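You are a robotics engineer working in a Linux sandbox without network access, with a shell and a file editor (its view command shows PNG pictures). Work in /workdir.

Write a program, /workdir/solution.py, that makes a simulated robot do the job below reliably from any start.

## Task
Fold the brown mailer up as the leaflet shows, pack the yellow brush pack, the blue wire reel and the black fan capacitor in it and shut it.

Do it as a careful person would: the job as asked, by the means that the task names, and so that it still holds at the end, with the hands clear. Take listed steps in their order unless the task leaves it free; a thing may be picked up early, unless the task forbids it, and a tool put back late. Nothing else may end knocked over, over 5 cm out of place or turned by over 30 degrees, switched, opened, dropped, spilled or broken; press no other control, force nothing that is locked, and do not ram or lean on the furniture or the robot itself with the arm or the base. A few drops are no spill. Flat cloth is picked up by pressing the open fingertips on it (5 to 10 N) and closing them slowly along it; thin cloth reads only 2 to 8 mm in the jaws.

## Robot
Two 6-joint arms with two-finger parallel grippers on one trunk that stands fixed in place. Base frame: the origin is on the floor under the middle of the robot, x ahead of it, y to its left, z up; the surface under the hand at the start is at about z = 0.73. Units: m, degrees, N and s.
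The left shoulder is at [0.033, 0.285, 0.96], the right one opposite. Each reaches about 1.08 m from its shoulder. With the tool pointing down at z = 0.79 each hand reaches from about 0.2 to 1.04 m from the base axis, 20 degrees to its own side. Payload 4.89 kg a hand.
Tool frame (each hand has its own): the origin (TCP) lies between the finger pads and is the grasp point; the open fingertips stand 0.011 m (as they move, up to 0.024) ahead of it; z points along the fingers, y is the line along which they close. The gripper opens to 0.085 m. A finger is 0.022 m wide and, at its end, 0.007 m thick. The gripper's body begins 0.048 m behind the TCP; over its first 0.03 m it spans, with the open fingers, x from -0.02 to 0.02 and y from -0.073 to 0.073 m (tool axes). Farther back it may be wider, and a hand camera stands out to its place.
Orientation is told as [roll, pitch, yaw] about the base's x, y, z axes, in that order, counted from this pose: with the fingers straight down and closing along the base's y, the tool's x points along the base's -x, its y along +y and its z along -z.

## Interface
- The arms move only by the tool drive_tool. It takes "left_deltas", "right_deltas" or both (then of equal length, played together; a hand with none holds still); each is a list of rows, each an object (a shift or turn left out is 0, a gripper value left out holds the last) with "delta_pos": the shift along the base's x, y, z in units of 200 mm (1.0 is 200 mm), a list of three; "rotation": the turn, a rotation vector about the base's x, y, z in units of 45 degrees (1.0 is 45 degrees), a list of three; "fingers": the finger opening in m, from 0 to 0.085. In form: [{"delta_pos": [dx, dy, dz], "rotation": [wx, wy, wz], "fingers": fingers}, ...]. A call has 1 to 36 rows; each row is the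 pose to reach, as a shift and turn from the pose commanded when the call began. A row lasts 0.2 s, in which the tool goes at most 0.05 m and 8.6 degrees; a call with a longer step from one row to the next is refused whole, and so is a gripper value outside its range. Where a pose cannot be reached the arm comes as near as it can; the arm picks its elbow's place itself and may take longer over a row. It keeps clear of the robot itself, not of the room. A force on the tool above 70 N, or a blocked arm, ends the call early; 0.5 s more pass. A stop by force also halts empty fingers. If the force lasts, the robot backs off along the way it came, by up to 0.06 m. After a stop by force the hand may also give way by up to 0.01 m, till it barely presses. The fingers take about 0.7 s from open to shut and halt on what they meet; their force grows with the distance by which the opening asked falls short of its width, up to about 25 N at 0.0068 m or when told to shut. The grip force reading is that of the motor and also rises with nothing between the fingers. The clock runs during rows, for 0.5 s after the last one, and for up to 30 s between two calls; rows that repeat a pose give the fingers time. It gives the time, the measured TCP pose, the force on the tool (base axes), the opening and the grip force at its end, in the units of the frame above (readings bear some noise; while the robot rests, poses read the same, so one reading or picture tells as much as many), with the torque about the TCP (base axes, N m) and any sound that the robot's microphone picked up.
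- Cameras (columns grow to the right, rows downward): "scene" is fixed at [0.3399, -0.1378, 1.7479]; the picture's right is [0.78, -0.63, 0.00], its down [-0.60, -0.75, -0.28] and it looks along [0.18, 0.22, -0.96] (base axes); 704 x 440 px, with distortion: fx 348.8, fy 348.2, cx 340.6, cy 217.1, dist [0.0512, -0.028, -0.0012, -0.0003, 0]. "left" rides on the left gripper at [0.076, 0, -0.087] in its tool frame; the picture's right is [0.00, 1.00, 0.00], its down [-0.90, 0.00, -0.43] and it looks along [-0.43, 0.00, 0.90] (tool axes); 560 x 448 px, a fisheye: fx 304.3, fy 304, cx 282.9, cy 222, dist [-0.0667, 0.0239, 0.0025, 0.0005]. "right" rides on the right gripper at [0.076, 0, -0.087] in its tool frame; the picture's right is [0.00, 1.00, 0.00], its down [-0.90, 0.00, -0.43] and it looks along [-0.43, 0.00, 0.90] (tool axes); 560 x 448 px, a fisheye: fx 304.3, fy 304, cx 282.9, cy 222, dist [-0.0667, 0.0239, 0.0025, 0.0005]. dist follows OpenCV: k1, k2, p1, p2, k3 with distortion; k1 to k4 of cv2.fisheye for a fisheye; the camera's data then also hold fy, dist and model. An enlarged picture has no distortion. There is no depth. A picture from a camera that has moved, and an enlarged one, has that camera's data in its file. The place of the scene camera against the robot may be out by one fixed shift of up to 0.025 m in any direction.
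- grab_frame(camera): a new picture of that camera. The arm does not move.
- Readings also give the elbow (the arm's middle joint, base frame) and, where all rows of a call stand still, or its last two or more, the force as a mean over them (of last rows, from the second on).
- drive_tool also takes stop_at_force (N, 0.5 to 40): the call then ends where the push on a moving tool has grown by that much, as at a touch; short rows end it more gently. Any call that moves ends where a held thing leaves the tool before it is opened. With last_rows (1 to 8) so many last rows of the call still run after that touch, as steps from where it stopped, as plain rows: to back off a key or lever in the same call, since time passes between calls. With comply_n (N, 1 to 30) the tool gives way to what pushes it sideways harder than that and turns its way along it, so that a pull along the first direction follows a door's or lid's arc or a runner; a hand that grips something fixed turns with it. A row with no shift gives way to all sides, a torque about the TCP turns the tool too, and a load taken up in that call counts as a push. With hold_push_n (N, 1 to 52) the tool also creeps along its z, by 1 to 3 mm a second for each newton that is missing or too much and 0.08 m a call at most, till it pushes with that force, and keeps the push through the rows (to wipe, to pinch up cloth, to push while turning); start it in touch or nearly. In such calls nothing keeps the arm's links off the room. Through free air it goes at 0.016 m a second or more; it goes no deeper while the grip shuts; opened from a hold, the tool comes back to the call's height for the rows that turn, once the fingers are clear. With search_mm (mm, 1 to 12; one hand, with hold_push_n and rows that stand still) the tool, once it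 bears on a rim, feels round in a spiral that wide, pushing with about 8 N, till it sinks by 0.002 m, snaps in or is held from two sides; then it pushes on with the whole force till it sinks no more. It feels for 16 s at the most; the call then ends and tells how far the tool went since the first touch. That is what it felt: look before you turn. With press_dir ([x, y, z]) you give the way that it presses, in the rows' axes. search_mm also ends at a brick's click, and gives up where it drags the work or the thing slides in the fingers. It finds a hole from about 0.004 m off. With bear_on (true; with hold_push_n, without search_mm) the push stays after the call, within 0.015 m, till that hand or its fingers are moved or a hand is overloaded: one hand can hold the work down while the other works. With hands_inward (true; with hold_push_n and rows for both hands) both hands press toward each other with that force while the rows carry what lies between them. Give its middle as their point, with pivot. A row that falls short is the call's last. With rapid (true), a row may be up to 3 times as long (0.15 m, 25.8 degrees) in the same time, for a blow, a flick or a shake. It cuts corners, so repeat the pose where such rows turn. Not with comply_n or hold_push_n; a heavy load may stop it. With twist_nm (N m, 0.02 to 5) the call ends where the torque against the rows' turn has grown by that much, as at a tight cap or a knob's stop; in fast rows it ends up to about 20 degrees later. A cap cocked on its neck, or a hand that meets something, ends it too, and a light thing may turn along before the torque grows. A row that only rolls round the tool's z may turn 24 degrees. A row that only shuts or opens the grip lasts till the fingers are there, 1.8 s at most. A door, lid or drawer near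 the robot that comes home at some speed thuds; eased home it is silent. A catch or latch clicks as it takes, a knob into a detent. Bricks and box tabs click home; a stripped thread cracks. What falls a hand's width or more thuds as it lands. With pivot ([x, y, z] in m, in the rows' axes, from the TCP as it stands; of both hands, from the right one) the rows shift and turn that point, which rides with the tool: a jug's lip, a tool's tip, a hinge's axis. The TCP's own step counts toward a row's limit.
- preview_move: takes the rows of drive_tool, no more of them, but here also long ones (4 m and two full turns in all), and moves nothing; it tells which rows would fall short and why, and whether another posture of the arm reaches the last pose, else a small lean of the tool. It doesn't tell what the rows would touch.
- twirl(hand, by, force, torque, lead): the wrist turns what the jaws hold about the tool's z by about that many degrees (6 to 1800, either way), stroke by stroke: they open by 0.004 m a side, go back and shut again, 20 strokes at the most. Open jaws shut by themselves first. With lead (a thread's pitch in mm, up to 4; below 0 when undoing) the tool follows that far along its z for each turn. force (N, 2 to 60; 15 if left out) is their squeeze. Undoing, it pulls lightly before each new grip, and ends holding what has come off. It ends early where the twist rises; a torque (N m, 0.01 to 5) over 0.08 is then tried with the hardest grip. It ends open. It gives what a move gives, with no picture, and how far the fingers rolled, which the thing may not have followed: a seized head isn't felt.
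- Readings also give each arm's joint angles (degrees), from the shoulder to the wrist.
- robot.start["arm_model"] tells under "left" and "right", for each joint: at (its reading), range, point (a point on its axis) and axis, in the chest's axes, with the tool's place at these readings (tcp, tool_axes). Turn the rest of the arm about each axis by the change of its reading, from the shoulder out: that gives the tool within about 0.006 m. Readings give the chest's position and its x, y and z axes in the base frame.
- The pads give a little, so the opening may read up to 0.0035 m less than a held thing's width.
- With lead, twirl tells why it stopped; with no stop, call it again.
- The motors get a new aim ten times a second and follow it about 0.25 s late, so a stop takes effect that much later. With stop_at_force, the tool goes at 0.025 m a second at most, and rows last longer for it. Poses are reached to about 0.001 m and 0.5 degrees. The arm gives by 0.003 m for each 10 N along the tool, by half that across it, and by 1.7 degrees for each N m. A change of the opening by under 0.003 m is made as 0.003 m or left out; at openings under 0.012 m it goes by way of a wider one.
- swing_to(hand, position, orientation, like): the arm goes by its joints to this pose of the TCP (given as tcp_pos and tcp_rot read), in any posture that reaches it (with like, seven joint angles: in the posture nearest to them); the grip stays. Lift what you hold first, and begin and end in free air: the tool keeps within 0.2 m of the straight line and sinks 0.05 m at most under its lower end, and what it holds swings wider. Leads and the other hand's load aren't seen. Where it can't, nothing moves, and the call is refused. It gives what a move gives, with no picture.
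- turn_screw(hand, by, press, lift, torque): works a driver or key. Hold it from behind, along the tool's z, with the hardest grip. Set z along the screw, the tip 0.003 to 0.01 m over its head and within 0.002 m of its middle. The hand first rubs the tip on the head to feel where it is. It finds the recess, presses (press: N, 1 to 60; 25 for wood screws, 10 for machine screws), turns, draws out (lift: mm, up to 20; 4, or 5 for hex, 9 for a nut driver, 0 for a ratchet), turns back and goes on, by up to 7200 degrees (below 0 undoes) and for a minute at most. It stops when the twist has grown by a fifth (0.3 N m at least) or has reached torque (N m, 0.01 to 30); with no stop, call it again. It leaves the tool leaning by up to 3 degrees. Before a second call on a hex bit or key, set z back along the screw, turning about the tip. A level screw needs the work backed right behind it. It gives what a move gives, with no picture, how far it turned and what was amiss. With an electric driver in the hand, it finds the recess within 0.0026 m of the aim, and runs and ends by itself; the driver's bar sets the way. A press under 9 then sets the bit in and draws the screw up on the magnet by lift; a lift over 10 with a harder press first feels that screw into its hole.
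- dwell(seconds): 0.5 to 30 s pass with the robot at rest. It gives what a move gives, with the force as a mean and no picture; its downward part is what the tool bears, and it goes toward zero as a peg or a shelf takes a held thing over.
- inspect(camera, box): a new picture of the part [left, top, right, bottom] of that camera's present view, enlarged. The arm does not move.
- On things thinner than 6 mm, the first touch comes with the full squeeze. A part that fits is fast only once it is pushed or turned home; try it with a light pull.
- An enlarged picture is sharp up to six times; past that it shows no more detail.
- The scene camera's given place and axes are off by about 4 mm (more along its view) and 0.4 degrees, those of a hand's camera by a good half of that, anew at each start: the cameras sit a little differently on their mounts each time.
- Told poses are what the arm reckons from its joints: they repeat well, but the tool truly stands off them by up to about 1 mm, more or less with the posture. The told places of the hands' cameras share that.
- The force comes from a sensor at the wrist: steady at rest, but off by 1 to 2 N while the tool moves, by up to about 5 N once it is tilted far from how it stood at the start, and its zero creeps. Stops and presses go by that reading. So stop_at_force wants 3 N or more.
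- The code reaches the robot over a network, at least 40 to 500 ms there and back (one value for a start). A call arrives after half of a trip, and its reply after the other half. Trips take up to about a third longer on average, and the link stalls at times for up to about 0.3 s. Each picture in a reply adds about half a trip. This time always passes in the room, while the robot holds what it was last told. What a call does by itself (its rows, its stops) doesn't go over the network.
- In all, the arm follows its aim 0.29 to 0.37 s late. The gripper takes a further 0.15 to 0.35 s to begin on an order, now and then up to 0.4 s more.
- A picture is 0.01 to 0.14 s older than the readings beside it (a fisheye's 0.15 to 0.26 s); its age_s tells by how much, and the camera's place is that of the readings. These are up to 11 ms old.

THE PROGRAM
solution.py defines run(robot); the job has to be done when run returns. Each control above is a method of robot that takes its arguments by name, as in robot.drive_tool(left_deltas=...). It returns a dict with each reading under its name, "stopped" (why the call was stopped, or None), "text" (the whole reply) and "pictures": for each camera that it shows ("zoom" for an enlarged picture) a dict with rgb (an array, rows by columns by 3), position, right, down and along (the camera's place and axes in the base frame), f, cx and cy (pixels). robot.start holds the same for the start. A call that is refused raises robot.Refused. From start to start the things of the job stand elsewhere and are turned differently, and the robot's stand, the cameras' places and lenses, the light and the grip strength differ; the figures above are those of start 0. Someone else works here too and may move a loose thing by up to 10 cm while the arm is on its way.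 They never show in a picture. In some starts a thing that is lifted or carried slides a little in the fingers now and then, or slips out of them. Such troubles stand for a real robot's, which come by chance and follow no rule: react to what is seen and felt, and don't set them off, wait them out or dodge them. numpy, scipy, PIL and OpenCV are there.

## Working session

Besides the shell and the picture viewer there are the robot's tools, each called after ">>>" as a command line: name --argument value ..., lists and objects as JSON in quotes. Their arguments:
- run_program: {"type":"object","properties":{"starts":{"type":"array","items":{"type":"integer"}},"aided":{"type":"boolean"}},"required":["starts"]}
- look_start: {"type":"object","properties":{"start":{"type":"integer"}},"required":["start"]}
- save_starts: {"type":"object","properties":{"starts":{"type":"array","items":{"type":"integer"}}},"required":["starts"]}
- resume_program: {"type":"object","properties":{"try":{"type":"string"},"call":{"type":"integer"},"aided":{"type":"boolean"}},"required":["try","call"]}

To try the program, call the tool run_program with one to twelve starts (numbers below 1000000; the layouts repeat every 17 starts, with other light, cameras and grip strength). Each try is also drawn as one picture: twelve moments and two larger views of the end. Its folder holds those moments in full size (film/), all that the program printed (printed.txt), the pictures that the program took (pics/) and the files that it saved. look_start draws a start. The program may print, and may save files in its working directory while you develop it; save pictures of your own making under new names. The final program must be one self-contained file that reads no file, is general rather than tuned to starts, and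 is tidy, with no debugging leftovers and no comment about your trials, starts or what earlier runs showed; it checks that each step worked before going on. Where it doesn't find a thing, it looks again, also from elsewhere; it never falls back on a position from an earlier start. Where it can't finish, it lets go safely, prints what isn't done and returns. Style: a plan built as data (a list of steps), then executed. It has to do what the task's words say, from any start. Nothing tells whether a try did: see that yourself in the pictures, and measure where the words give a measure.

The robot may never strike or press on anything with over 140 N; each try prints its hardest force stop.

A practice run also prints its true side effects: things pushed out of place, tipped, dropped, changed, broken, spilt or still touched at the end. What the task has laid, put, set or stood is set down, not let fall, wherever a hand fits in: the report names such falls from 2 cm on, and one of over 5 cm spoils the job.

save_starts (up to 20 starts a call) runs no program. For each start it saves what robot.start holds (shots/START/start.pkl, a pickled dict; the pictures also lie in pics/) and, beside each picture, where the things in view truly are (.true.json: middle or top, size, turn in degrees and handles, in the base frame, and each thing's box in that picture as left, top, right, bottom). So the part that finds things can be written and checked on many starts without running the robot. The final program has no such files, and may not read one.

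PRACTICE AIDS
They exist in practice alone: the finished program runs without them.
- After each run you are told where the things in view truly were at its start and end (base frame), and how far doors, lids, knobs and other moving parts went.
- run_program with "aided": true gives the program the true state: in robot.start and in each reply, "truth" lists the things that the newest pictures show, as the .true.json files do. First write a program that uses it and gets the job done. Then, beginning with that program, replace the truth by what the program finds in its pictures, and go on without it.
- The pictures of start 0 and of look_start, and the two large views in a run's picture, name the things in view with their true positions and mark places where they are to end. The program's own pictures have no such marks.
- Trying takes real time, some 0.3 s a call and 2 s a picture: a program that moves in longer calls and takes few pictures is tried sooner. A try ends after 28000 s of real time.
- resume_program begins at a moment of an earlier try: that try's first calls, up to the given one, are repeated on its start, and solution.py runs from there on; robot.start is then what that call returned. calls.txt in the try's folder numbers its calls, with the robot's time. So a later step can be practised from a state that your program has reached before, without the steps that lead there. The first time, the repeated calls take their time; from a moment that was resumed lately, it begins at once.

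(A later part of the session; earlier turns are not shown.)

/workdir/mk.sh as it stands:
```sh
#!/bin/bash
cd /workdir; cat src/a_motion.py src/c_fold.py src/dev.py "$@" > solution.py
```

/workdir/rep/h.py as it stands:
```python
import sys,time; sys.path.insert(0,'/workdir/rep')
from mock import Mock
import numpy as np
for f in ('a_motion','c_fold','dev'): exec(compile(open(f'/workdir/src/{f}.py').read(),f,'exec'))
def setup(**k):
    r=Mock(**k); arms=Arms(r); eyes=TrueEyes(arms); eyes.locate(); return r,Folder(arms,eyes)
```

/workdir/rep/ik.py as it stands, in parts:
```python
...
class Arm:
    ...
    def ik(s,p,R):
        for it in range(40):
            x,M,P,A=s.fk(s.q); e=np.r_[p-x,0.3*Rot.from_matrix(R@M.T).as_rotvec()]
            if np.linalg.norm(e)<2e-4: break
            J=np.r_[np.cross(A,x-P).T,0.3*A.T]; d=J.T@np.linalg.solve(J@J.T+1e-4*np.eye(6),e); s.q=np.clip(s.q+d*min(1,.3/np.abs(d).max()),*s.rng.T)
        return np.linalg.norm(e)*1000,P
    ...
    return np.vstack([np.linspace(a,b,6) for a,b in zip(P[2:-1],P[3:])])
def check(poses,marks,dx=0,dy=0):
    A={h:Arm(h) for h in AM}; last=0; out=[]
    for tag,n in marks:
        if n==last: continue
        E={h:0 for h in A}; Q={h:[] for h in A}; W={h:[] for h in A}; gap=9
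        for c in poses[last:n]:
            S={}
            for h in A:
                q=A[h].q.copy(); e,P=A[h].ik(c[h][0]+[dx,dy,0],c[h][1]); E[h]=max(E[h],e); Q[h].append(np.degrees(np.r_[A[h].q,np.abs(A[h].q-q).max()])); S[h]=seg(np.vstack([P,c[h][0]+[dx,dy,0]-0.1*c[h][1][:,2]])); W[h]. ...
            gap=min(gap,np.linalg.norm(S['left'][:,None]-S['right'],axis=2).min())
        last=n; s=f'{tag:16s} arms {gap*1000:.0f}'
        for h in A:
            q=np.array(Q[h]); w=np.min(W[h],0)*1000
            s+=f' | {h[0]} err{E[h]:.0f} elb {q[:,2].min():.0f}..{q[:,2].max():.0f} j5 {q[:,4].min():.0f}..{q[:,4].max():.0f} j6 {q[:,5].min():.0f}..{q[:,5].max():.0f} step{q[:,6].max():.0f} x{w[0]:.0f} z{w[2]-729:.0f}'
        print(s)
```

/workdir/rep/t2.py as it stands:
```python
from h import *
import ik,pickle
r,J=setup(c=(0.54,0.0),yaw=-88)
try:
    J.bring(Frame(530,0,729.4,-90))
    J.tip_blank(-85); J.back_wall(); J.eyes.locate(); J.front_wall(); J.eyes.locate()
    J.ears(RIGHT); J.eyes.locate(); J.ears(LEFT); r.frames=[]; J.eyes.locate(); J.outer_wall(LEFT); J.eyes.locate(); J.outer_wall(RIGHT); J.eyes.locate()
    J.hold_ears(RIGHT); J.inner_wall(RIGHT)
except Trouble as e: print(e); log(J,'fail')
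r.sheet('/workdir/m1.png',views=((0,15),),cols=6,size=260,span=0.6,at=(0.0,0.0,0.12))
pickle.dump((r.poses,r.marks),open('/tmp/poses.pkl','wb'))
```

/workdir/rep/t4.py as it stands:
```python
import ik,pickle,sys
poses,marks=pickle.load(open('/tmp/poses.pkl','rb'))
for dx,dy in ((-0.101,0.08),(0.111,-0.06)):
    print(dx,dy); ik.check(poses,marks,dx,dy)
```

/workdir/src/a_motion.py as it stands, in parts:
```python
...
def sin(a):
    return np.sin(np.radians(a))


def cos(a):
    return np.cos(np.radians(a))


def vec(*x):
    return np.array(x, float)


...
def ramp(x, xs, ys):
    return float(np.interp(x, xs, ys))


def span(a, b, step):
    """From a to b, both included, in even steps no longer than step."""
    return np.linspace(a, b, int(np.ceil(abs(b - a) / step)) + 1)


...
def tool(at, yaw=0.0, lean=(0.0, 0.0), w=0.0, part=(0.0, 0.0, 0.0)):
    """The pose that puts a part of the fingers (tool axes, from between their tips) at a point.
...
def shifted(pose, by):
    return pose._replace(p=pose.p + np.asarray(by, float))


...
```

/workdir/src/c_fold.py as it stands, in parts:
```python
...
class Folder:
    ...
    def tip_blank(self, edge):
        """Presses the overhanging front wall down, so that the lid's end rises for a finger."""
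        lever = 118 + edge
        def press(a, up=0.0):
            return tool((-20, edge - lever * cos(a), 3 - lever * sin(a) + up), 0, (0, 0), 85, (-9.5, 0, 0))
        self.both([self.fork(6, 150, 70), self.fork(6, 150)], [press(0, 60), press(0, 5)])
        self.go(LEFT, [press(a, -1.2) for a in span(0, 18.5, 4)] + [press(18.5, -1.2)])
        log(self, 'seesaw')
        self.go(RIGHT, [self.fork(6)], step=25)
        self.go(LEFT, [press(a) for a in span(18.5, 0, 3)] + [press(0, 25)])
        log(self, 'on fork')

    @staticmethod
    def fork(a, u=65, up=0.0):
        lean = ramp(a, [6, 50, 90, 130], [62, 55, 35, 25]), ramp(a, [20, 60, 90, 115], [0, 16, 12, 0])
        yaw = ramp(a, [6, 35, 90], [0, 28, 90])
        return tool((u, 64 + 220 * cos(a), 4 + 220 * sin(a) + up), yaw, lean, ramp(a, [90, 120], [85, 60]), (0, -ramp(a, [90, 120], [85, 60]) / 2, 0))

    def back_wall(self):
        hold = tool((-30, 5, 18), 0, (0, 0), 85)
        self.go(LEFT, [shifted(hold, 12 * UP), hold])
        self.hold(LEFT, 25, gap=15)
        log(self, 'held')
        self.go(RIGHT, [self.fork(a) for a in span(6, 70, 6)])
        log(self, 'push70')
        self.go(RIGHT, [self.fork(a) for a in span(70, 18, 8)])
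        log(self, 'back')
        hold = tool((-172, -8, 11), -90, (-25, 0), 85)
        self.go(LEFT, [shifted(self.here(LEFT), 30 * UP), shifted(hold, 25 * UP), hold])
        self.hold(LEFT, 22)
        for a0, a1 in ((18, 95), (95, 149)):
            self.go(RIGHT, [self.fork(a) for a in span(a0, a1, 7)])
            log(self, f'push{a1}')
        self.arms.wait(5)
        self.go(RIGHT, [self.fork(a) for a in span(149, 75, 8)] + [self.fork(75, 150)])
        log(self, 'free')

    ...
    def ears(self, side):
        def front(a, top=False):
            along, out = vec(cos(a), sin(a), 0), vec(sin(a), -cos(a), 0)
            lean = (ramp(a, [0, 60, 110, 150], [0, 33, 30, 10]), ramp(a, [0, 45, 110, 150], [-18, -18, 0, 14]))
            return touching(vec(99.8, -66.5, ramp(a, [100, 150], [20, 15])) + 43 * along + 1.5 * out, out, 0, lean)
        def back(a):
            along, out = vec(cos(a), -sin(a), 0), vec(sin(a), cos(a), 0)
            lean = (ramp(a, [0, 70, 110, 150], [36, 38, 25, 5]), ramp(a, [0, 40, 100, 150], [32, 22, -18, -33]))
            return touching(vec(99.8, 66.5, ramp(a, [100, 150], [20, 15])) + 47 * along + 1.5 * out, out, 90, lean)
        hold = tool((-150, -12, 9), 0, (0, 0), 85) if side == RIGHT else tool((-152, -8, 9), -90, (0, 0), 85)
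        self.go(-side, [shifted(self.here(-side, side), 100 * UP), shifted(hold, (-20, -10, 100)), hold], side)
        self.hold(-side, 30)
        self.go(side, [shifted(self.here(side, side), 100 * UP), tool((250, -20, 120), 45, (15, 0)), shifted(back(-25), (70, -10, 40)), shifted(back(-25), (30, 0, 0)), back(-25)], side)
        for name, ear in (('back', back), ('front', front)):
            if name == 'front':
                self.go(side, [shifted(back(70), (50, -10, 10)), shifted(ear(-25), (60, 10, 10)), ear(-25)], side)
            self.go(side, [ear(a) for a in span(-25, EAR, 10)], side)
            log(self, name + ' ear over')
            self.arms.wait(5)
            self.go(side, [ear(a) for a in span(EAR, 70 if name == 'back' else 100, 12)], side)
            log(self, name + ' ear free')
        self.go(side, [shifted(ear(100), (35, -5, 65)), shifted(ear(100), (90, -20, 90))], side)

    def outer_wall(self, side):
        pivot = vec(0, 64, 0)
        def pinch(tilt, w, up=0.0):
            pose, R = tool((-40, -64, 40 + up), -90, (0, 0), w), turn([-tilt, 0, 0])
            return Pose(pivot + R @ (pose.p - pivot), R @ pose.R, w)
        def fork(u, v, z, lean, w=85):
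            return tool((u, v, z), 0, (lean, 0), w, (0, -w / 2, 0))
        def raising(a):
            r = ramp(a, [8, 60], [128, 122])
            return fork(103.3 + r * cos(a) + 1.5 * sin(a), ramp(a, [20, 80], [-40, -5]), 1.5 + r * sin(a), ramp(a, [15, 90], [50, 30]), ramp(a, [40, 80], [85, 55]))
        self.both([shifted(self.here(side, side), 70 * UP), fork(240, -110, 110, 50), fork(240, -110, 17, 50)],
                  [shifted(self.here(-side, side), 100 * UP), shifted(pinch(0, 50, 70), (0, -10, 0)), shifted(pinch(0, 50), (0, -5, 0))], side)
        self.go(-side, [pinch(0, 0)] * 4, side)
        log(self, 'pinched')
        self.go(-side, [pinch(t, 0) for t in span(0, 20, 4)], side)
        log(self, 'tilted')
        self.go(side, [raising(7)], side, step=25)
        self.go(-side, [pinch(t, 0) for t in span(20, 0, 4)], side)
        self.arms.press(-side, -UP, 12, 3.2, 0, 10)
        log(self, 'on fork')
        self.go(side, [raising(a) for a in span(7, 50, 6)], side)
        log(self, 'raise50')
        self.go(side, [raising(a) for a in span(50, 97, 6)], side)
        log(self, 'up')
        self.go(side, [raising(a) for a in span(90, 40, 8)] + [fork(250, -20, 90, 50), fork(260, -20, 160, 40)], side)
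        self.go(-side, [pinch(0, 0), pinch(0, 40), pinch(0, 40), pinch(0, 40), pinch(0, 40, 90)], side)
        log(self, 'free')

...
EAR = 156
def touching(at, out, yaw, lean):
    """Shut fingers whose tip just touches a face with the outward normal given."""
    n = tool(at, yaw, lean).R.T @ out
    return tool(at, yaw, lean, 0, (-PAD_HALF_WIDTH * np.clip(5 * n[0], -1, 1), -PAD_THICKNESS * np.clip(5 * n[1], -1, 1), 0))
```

View /workdir/runs/022_start4/film.png

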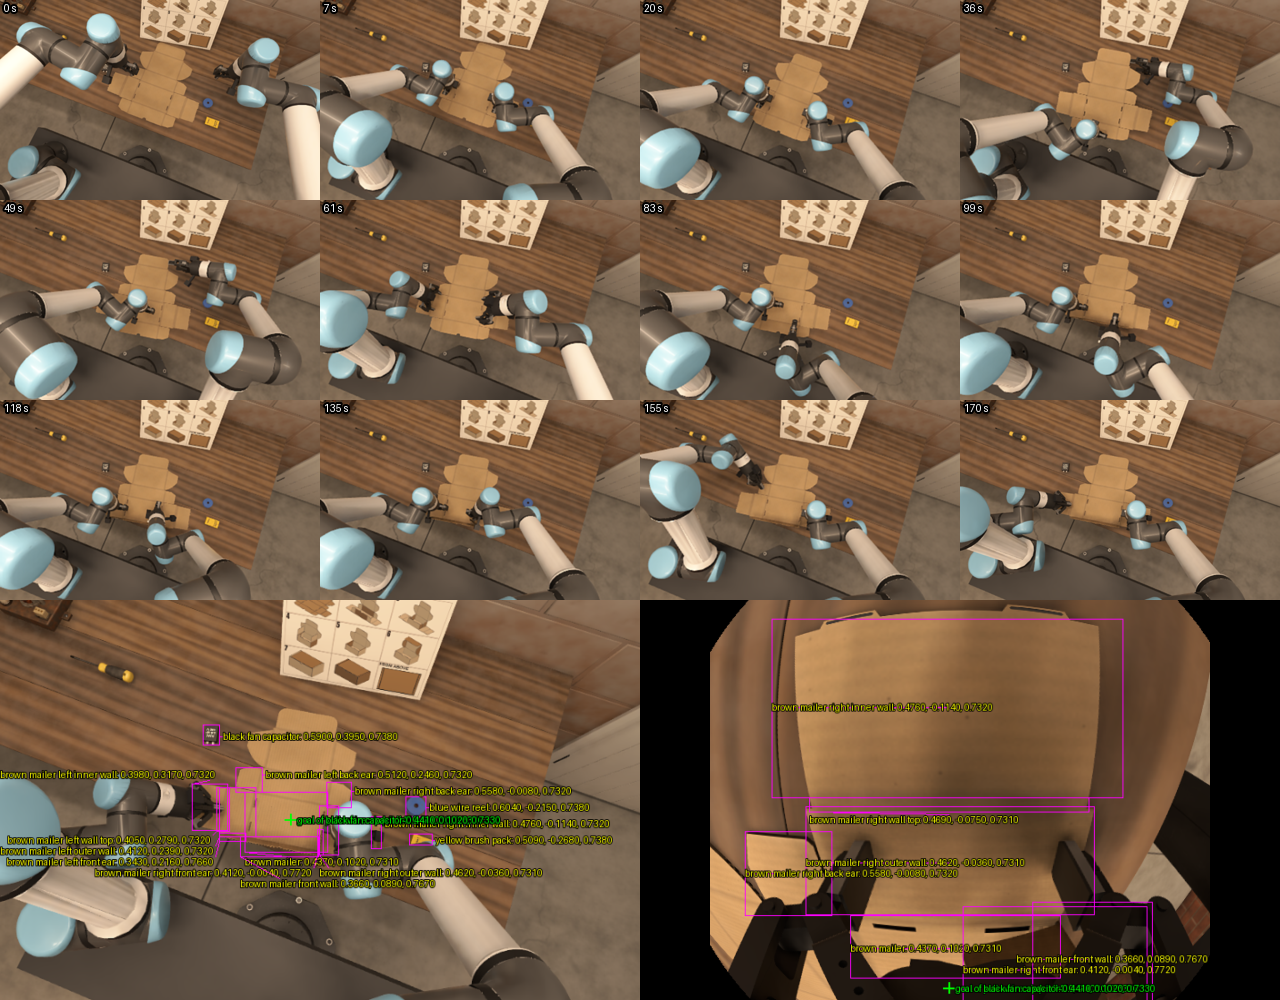

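```bash
cd /workdir; python - <<'E'
s=open('src/c_fold.py').read()
a=s.index("    @staticmethod\n    def fork"); b=s.index("    def back_wall")
s=s[:a]+'''    @staticmethod
    def fork(a, u=68, up=0.0):
        out = vec(0, sin(a), -cos(a))
        lean = ramp(a, [7, 50, 90, 130], [62, 55, 35, 25]), ramp(a, [20, 60, 90, 115], [0, 16, 12, 0])
        return touching(vec(u, 64 + 222 * cos(a), 1.5 + 222 * sin(a) + up) + 1.5 * out, out, ramp(a, [7, 90], [90, 0]), lean)

'''+s[b:]
s=s.replace("self.fork(6, 150, 70), self.fork(6, 150)","self.fork(7.5, 150, 70), self.fork(7.5, 150)").replace("[self.fork(6)]","[self.fork(7.5)]").replace("span(6, 70, 6)","span(7.5, 70, 6)")
s=s.replace("span(0, 18.5, 4)] + [press(18.5, -1.2)]","span(0, 20, 4)] + [press(20, -1.2)]").replace("span(18.5, 0, 3)","span(20, 0, 3)")
s=s.replace("ramp(a, [0, 45, 110, 150], [-18, -18, 0, 14])","ramp(a, [-35, 20, 110, 150], [-4, -10, 0, 14])")
s=s.replace("[shifted(back(70), (50, -10, 10)), shifted(ear(-25), (60, 10, 10)), ear(-25)]","[tool((175, 10, 45), 60, (20, 5)), tool((195, -45, 35), 20, (0, 0)), shifted(ear(-40), (55, 0, 10)), ear(-40)]")
s=s.replace("span(-25, EAR, 10)","span(-25 if name == 'back' else -40, EAR, 10)")
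s=s.replace("fork(240, -110, 110, 50), fork(240, -110, 17, 50)","fork(275, -40, 110, 50), fork(275, -40, 17, 50)")
open('src/c_fold.py','w').write(s)
s=open('rep/ik.py').read()
s=s.replace("W[h].append(P[3:].min(0))","d=lambda p:np.hypot(max(p[0]-.14,0),max(p[2]-.8,0)); W[h].append([min(min(d(p)-.075 for p in P[3:]),d(c[h][0]+[dx,dy,0]+c[h][1]@[.08,0,-.1])-.04),0,P[3:,2].min()])")
s=s.replace("        print(s)","        if ALL or gap<.17 or any(E[h]>2 or np.array(Q[h])[:,2].max()>152 or np.array(Q[h])[:,2].min()<25 or np.min(W[h],0)[0]<0.005 or np.abs(np.array(Q[h])[:,5]).max()>165 or np.abs(np.array(Q[h])[:,4]-90).max()>68 for h in A): print(s)").replace("def check(poses,marks,dx=0,dy=0)","def check(poses,marks,dx=0,dy=0,ALL=False)").replace("x{w[0]:.0f}","body{w[0]:.0f}")
open('rep/ik.py','w').write(s)
E
cd rep; sed -i 's/((-0.101,0.08),(0.111,-0.06))/((-0.106,0.08),(-0.106,-0.05),(0.106,-0.07))/' t4.py;  python t2.py 2>&1 | cut -c1-420 > /tmp/o.txt; sed -n 3,44p /tmp/o.txt; python t4.py
```

```text
12 seesaw: F=-5 B=-2 lid=-1 | 526 0 754 -90.2 t15 L[0. -2.7 2.8] R[-8.8 -1.2 19.9]
       r camera / table 26; front wall / l padA 1; front wall / l padB 1 | gap 100
16 on fork: B=1 lid=1 ro=-1 | 529 0 739 -90.1 t6 L[-0. -0. -0.] R[8.3 -0.2 18.1]
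       r camera / table 29; front wall / l padA 1; front wall / l padB 1; r padwA / tuck flap 0 | gap 1000
19 held: B=7 lid=5 tuck=1 | 529 0 731 -89.9 t0 L[-0.4 1. 23.6] R[7.9 -0.4 17.9]
       r camera / table 18; r padwA / tuck flap 1; base / l padA 4; base / l padB 4 | gap 100
22 push70: B=66 lid=8 tuck=3 | 530 1 731 -89.2 t0 L[-1.7 2.9 23.5] R[0.4 0.7 -0.4]
       r camera / table 17; base / l padA 4; base / l padB 4; r padwA / tuck flap 2; r followerA / tuck flap 5 | gap 100
25 back: B=23 | 530 1 731 -89.4 t0 L[-1.6 2.7 23.5] R[0. 0. -0.]
       base / l padA 3; base / l padB 3; r followerA / tuck flap 1; r couplerA / tuck flap 1 | gap 100
35 push95: B=11 lid=-1 | 529 1 731 -89.1 t0 L[-0.  0. 22.3] R[-0. 0. 0.]
       l padA / l wall top 7; l padB / l wall top 7; r followerA / tuck flap 1; r padwA / tuck flap 2; r padA / tuck flap 1; l back ear / l outer wall 2 | gap 100
38 push149: B=12 lid=-1 | 529 1 731 -89.0 t0 L[-0.  0. 22.3] R[0. 0. -0.]
       l padA / l wall top 6; l padB / l wall top 6 | gap 100
46 free: B=14 lid=-1 | 529 -1 731 -88.7 t0 L[-0.1 0.1 22.3] R[-0. -0. 0.]
       l padA / l wall top 6; l padB / l wall top 6 | gap 100
52 held: B=16 lid=-1 | 529 -1 731 -88.6 t0 L[-0.  0.5 35.2] R[-0. 0. -0.]
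       base / l padB 9; l outer wall / l padA 9 | gap 88
54 push30: F=32 B=16 lid=-1 | 529 -1 731 -88.6 t0 L[-0.  0.6 35.1] R[0.1 -3.2 -2.2]
       base / l padB 9; l outer wall / l padA 9; front wall / r padA 5 | gap 87
57 push143: F=139 B=16 lid=-1 lfe=-6 rfe=-6 | 529 -1 731 -88.6 t0 L[-0.  0.7 35.1] R[-0.1 -4.8 8.4]
       base / l padB 9; front wall / r padA 6; l outer wall / l padA 9; l front ear / l outer wall 11; r front ear / r outer wall 11; base / l front ear 50; base / r front ear 50 | gap 63
65 free: F=82 B=16 lid=-1 | 530 -1 731 -88.5 t0 L[-0.  0.7 35.1] R[-0. -0. -0.]
       base / l front ear 45; base / r front ear 45; base / l padB 9; front wall / r padA 5; l front ear / l outer wall 5; r front ear / r outer wall 5; l outer wall / l padA 9 | gap 63
77 back ear over: F=77 B=16 lid=-1 | 530 -1 731 -88.4 t0 L[-0. -0.1 28.2] R[-0. -0. -0.]
       base / l padB 2; l outer wall / l padA 2; l outer wall / l padB 2; l inner wall / l padA 4 | gap 78
85 back ear free: F=75 B=16 lid=-1 | 530 -1 731 -88.4 t0 L[-0.1 -0.1 28.2] R[0. -0. 0.]
       base / l padB 2; l outer wall / l padB 2; l inner wall / l padA 4 | gap 100
93 front ear over: F=83 B=16 lid=-1 rfe=156 | 530 -1 731 -88.4 t0 L[-0.1 -0.1 28.2] R[1.1 1. 0.9]
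       base / l padB 2; l outer wall / l padB 2; l inner wall / l padA 4; r front ear / r linkA 1; r front ear / r padwA 3; r front ear / r padA 2; r followerA / r front ear 3 | gap 100
100 front ear free: F=78 B=16 lid=-1 rfe=101 | 530 -1 731 -88.5 t0 L[-0.1 -0.1 28.2] R[0.3 -0.1 0.1]
       base / l padB 2; r front ear / r padwA 1; l outer wall / l padB 2; l inner wall / l padA 4; r front ear / r padA 1; r followerA / r front ear 0 | gap 100
115 back ear over: F=76 B=16 lid=-1 rfe=88 rt=1 | 529 0 731 -88.6 t0 L[0. -0. -0.] R[0.1 0.1 28.2]
       base / l padB 2; l outer wall / l padB 2; l inner wall / l padA 4; r outer wall / r padA 4; r outer wall / r padB 4 | gap 100
122 back ear free: F=75 B=16 lid=-1 rfe=87 rt=1 | 529 1 731 -88.7 t0 L[-0. -0. 0.] R[0.1 0.1 28.2]
       r outer wall / r padA 4; r outer wall / r padB 4 | gap 100
131 front ear over: F=82 B=16 lid=-1 lfe=156 rfe=86 rt=1 | 529 1 731 -89.0 t0 L[-1.1 0.9 0.8] R[-0.  0.2 28.2]
       r outer wall / r padA 4; r outer wall / r padB 4; l front ear / l linkB 3; base / r front ear 1; r front ear / r outer wall 1; l front ear / l padwB 3; l front ear / l padB 3; l followerB / l front ear 3 | gap 100
138 front ear free: F=79 B=16 lid=-1 lfe=103 rfe=86 rt=1 | 529 1 731 -88.9 t0 L[-0.3 0.  0.1] R[0.  0.2 28.2]
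       l front ear / l padwB 1; r outer wall / r padA 4; r outer wall / r padB 4; l front ear / l padB 1; l followerB / l front ear 0 | gap 100
142 pinched: F=74 B=16 lid=-1 lfe=92 rfe=85 | 526 2 749 -89.0 t16 L[0. 0. 0.] R[0.1 0. -0. ]
       r outer wall / r padA 4; r outer wall / r padB 4; front wall / r padA 7; front wall / r padB 7 | gap 100
-0.106 0.08
push143          arms 168 | l err0 elb 133..133 j5 92..92 j6 20..20 step0 body176 z145 | r err0 elb 127..133 j5 109..117 j6 -50..-43 step2 body78 z181
free             arms 167 | l err0 elb 133..133 j5 92..92 j6 20..20 step0 body176 z145 | r err0 elb 126..131 j5 109..113 j6 -50..-45 step8 body114 z192
back ear over    arms 231 | l err0 elb 106..153 j5 53..99 j6 -113..11 step16 body72 z130 | r err0 elb 124..142 j5 60..90 j6 -65..18 step8 body168 z147
back ear free    arms 231 | l err0 elb 141..153 j5 53..99 j6 -104..-68 step18 body73 z145 | r err0 elb 124..124 j5 90..90 j6 -63..-63 step0 body185 z147
front ear over   arms 240 | l err0 elb 132..158 j5 57..92 j6 -97..20 step9 body69 z157 | r err0 elb 124..124 j5 90..90 j6 -63..-63 step0 body185 z147
-0.106 -0.05
held             arms 213 | l err0 elb 118..142 j5 65..93 j6 -80..36 step9 body136 z145 | r err0 elb 105..155 j5 55..114 j6 -84..-40 step18 body12 z122
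push30           arms 215 | l err0 elb 118..118 j5 93..93 j6 34..34 step0 body177 z145 | r err0 elb 150..152 j5 111..111 j6 -57..-56 step3 body15 z127
push143          arms 169 | l err0 elb 118..118 j5 93..93 j6 34..34 step0 body177 z145 | r err0 elb 144..152 j5 103..111 j6 -64..-57 step4 body69 z181
free             arms 169 | l err0 elb 118..118 j5 93..93 j6 34..34 step0 body177 z145 | r err0 elb 144..149 j5 103..107 j6 -64..-59 step12 body104 z192
front ear over   arms 238 | l err0 elb 129..129 j5 90..90 j6 28..28 step0 body151 z147 | r err0 elb 128..155 j5 56..92 j6 -95..20 step9 body74 z157
pinched          arms 332 | l err0 elb 140..153 j5 44..61 j6 -28..18 step12 body125 z148 | r err0 elb 130..137 j5 90..90 j6 -79..-60 step7 body177 z147
tilted           arms 376 | l err0 elb 153..153 j5 44..44 j6 -28..-28 step0 body125 z148 | r err0 elb 115..132 j5 82..90 j6 -68..-61 step7 body183 z207
fail             arms 331 | l err0 elb 152..153 j5 41..42 j6 -22..-16 step7 body124 z148 | r err0 elb 115..132 j5 82..90 j6 -68..-61 step7 body178 z197
0.106 -0.07
push143          arms 169 | l err0 elb 86..86 j5 92..92 j6 26..26 step0 body363 z145 | r err0 elb 119..132 j5 97..101 j6 -77..-75 step4 body159 z181
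free             arms 169 | l err0 elb 86..86 j5 92..92 j6 26..26 step0 body363 z145 | r err0 elb 119..128 j5 97..99 j6 -77..-75 step8 body204 z192
```

```bash
cd /workdir; sed -i 's/out, ramp(a, \[7, 90\], \[90, 0\]), lean)/out, ramp(a, [7, 90], [-90, 0]), lean)/' src/c_fold.py; cd rep; python t2.py 2>&1 | cut -c1-420 > /tmp/o.txt; sed -n 3,20p /tmp/o.txt; tail -n +45 /tmp/o.txt | grep -v "^  "; python t4.py
```

```text
15 seesaw: F=-5 B=-2 lid=-1 | 526 0 755 -90.2 t15 L[-0. -2.7 2.8] R[-0. -0. -0.]
       front wall / l padA 1; front wall / l padB 1 | gap 100
18 on fork: B=1 lid=1 | 529 0 739 -90.1 t5 L[-0. -0. -0.] R[0.  0.1 -0.3]
       front wall / l padA 1; front wall / l padB 1; r padwB / tuck flap 0 | gap 1000
21 held: B=7 lid=5 tuck=1 | 529 0 731 -89.9 t0 L[-0.3 0.9 23.6] R[0.3 -0.2 -0.8]
       r padwB / tuck flap 1; base / l padA 4; base / l padB 4 | gap 100
24 push70: B=65 lid=7 tuck=1 | 530 0 731 -89.4 t0 L[-1.4 2.6 23.6] R[5.  0.4 -2.1]
       base / l padA 3; base / l padB 3; r padwB / tuck flap 3; r linkA / tuck flap 6 | gap 100
26 back: B=22 | 530 1 731 -89.4 t0 L[-1.3 2.5 23.6] R[-0. 0. 0.]
       base / l padA 3; base / l padB 3; r linkA / tuck flap 6; r padwB / tuck flap 1 | gap 100
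34 push95: B=90 lid=7 tuck=1 lfe=1 lo=1 | 529 0 734 -89.0 t2 L[-0.1 0. 22.3] R[0.3 0.9 -0.3]
       l padA / l wall top 7; l padB / l wall top 7; r padwB / tuck flap 1 | gap 100
37 push149: B=138 lid=16 tuck=2 lbe=-4 rbe=-4 | 529 0 731 -89.1 t0 L[-0.1 -0. 22.3] R[0.3 1.4 1.2]
       r padwB / tuck flap 1; l padA / l wall top 6; l padB / l wall top 6; r padB / tuck flap 3; base / l back ear 31; base / r back ear 31; l back ear / l outer wall 9; r back ear / r outer wall 9 | gap 100
45 free: B=79 lid=1 | 528 0 731 -89.2 t0 L[-0.1 -0. 22.3] R[0. -0. -0.]
       base / l back ear 28; base / r back ear 28; r padB / tuck flap 2; l back ear / l outer wall 6; r back ear / r outer wall 6; l padA / l wall top 6; l padB / l wall top 6; r padwB / tuck flap 0 | gap 100
52 held: B=76 | 528 0 731 -89.2 t0 L[-0.  0.6 35.2] R[-0. 0. -0.]
       base / l padB 9; l outer wall / l padA 9 | gap 88
144 tilted: F=90 B=71 lfe=90 rfe=84 lbe=86 rbe=84 | 533 2 753 -89.4 t20 L[0. 0. -0.] R[0. -0.  0.3]
148 on fork: F=90 B=70 lfe=89 rfe=84 lbe=86 rbe=84 lo=8 lt=5 li=4 | 530 1 731 -89.8 t0 L[-0.5 -0.3 -0.7] R[0.2 0.5 12.5]
150 raise50: F=90 B=70 lfe=89 rfe=84 lbe=86 rbe=84 lo=46 lt=5 li=4 | 530 1 731 -89.8 t0 L[-1. -0.6 -0.7] R[0.3 0.3 11.7]
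153 up: F=90 B=70 lfe=90 rfe=84 lbe=91 rbe=84 lo=90 lt=8 li=7 | 530 1 731 -89.8 t0 L[-2. -0.5 0.1] R[0.4 0.3 11.1]
157 free: F=83 B=70 lfe=89 rfe=83 lbe=90 rbe=84 lo=45 | 530 2 731 -89.4 t0 L[-0. -0. -0.] R[-0. -0. -0.]
162 pinched: F=90 B=69 lfe=88 rfe=83 lbe=88 rbe=83 lo=43 | 530 2 731 -89.4 t0 L[0. -0.  0.1] R[-0. 0. -0.]
164 tilted: F=90 B=69 lfe=88 rfe=83 lbe=88 rbe=83 lo=43 | 534 2 753 -89.4 t20 L[-0.1 -0.  0.3] R[-0. 0. -0.]
168 on fork: F=90 B=69 lfe=87 rfe=83 lbe=87 rbe=83 lo=42 ro=8 rt=5 ri=4 | 530 2 731 -89.0 t0 L[0.2 0.3 12.4] R[0.5 -0.3 -0.6]
171 raise50: F=90 B=69 lfe=87 rfe=87 lbe=87 rbe=83 lo=41 ro=46 rt=5 ri=4 | 531 2 731 -89.0 t0 L[0.1 0.3 11.6] R[0.9 -0.6 -0.7]
173 up: F=90 B=69 lfe=86 rfe=90 lbe=86 rbe=91 lo=41 ro=90 rt=8 ri=7 | 531 2 731 -89.0 t0 L[-0.1 0.3 10.8] R[2. -0.7 0. ]
178 free: F=83 B=69 lfe=86 rfe=89 lbe=86 rbe=90 lo=40 ro=45 | 531 2 731 -89.4 t0 L[0. -0. -0.] R[0. 0. -0.]
181 on ears: F=81 B=70 lfe=86 rfe=88 lbe=85 rbe=89 lo=40 ro=44 | 531 2 731 -89.4 t0 L[-0.2 -2.1 8.1] R[0. 0. -0.]
183 ears 68: F=83 B=76 lfe=86 rfe=87 lbe=85 rbe=88 lo=40 ro=43 | 532 2 731 -89.8 t0 L[-0.3 -1.6 9.8] R[0. 0. -0.]
185 ears 56: F=88 B=82 lid=1 lfe=86 rfe=87 lbe=85 rbe=88 lo=40 ro=43 | 532 2 731 -89.9 t0 L[-0.2 -0.8 9.7] R[0. 0. -0.]
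188 ears 46: F=91 B=85 lfe=88 rfe=88 lbe=86 rbe=87 lo=39 ro=42 | 532 3 731 -90.1 t0 L[0.9 0. 9.8] R[0. 0. -0.]
190 again: F=92 B=85 lfe=88 rfe=89 lbe=86 rbe=87 lo=39 ro=55 rt=2 ri=2 | 532 3 731 -90.2 t0 L[0.8 0.1 15.3] R[0.3 0. 0. ]
194 pushed: F=92 B=85 lfe=88 rfe=90 lbe=86 rbe=90 lo=39 ro=90 rt=62 ri=19 | 532 3 731 -90.2 t0 L[0.6 -0.1 15.2] R[4. 0.2 4.5]
195 roll120: F=92 B=85 lfe=88 rfe=89 lbe=86 rbe=90 lo=39 ro=88 rt=75 ri=43 | 532 3 731 -90.1 t0 L[-0.2 -0.1 15.2] R[1.4 0. 5.2]
197 roll150: F=92 B=85 lfe=88 rfe=89 lbe=86 rbe=89 lo=39 ro=88 rt=75 ri=73 | 532 3 731 -90.1 t0 L[-0.3 -0. 15.3] R[0.1 0.1 3.5]
200 squeezed: F=92 B=85 lfe=88 rfe=89 lbe=86 rbe=89 lo=39 ro=90 rt=69 ri=108 | 532 3 731 -90.1 t0 L[-0.3 -0.1 15.2] R[-2.7 0.4 3.3]
202 done: F=92 B=85 lfe=89 rfe=89 lbe=86 rbe=89 lo=39 ro=52 rt=42 ri=60 | 532 3 731 -90.1 t0 L[0. -0.1 15.1] R[0. 0. 0.]
-0.106 0.08
push143          arms 167 | l err0 elb 133..133 j5 92..92 j6 20..20 step0 body176 z145 | r err0 elb 127..133 j5 109..118 j6 -49..-42 step2 body79 z181
free             arms 167 | l err0 elb 133..133 j5 92..92 j6 20..20 step0 body176 z145 | r err0 elb 126..131 j5 109..114 j6 -49..-44 step8 body114 z192
back ear over    arms 231 | l err0 elb 105..153 j5 54..98 j6 -114..10 step16 body72 z130 | r err0 elb 124..142 j5 60..90 j6 -63..19 step8 body165 z147
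back ear free    arms 231 | l err0 elb 140..153 j5 54..98 j6 -106..-70 step18 body73 z145 | r err0 elb 124..124 j5 90..90 j6 -62..-62 step0 body183 z147
front ear over   arms 240 | l err0 elb 132..158 j5 57..92 j6 -99..18 step9 body70 z156 | r err0 elb 124..124 j5 90..90 j6 -62..-62 step0 body183 z147
-0.106 -0.05
held             arms 225 | l err0 elb 118..142 j5 65..93 j6 -80..36 step9 body136 z145 | r err0 elb 104..154 j5 55..114 j6 -84..-9 step18 body13 z122
push143          arms 169 | l err0 elb 118..118 j5 93..93 j6 34..34 step0 body177 z145 | r err0 elb 144..152 j5 103..111 j6 -63..-56 step4 body70 z181
free             arms 169 | l err0 elb 118..118 j5 93..93 j6 34..34 step0 body177 z145 | r err0 elb 143..149 j5 103..108 j6 -63..-58 step12 body105 z192
front ear over   arms 238 | l err0 elb 129..129 j5 90..90 j6 27..27 step0 body151 z147 | r err0 elb 129..155 j5 56..92 j6 -94..21 step9 body72 z157
pinched          arms 332 | l err0 elb 140..152 j5 44..61 j6 -29..16 step12 body127 z148 | r err0 elb 130..138 j5 90..90 j6 -77..-59 step7 body176 z147
tilted           arms 376 | l err0 elb 152..152 j5 44..44 j6 -29..-29 step0 body127 z148 | r err0 elb 115..132 j5 82..90 j6 -68..-60 step7 body183 z207
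on fork          arms 332 | l err0 elb 152..152 j5 41..42 j6 -23..-17 step6 body127 z148 | r err0 elb 115..132 j5 82..90 j6 -68..-60 step7 body181 z203
0.106 -0.07
push143          arms 169 | l err0 elb 86..86 j5 92..92 j6 26..26 step0 body362 z145 | r err0 elb 119..132 j5 97..101 j6 -76..-74 step4 body158 z181
free             arms 169 | l err0 elb 86..86 j5 92..92 j6 26..26 step0 body362 z145 | r err0 elb 119..128 j5 97..99 j6 -76..-74 step8 body203 z192
```

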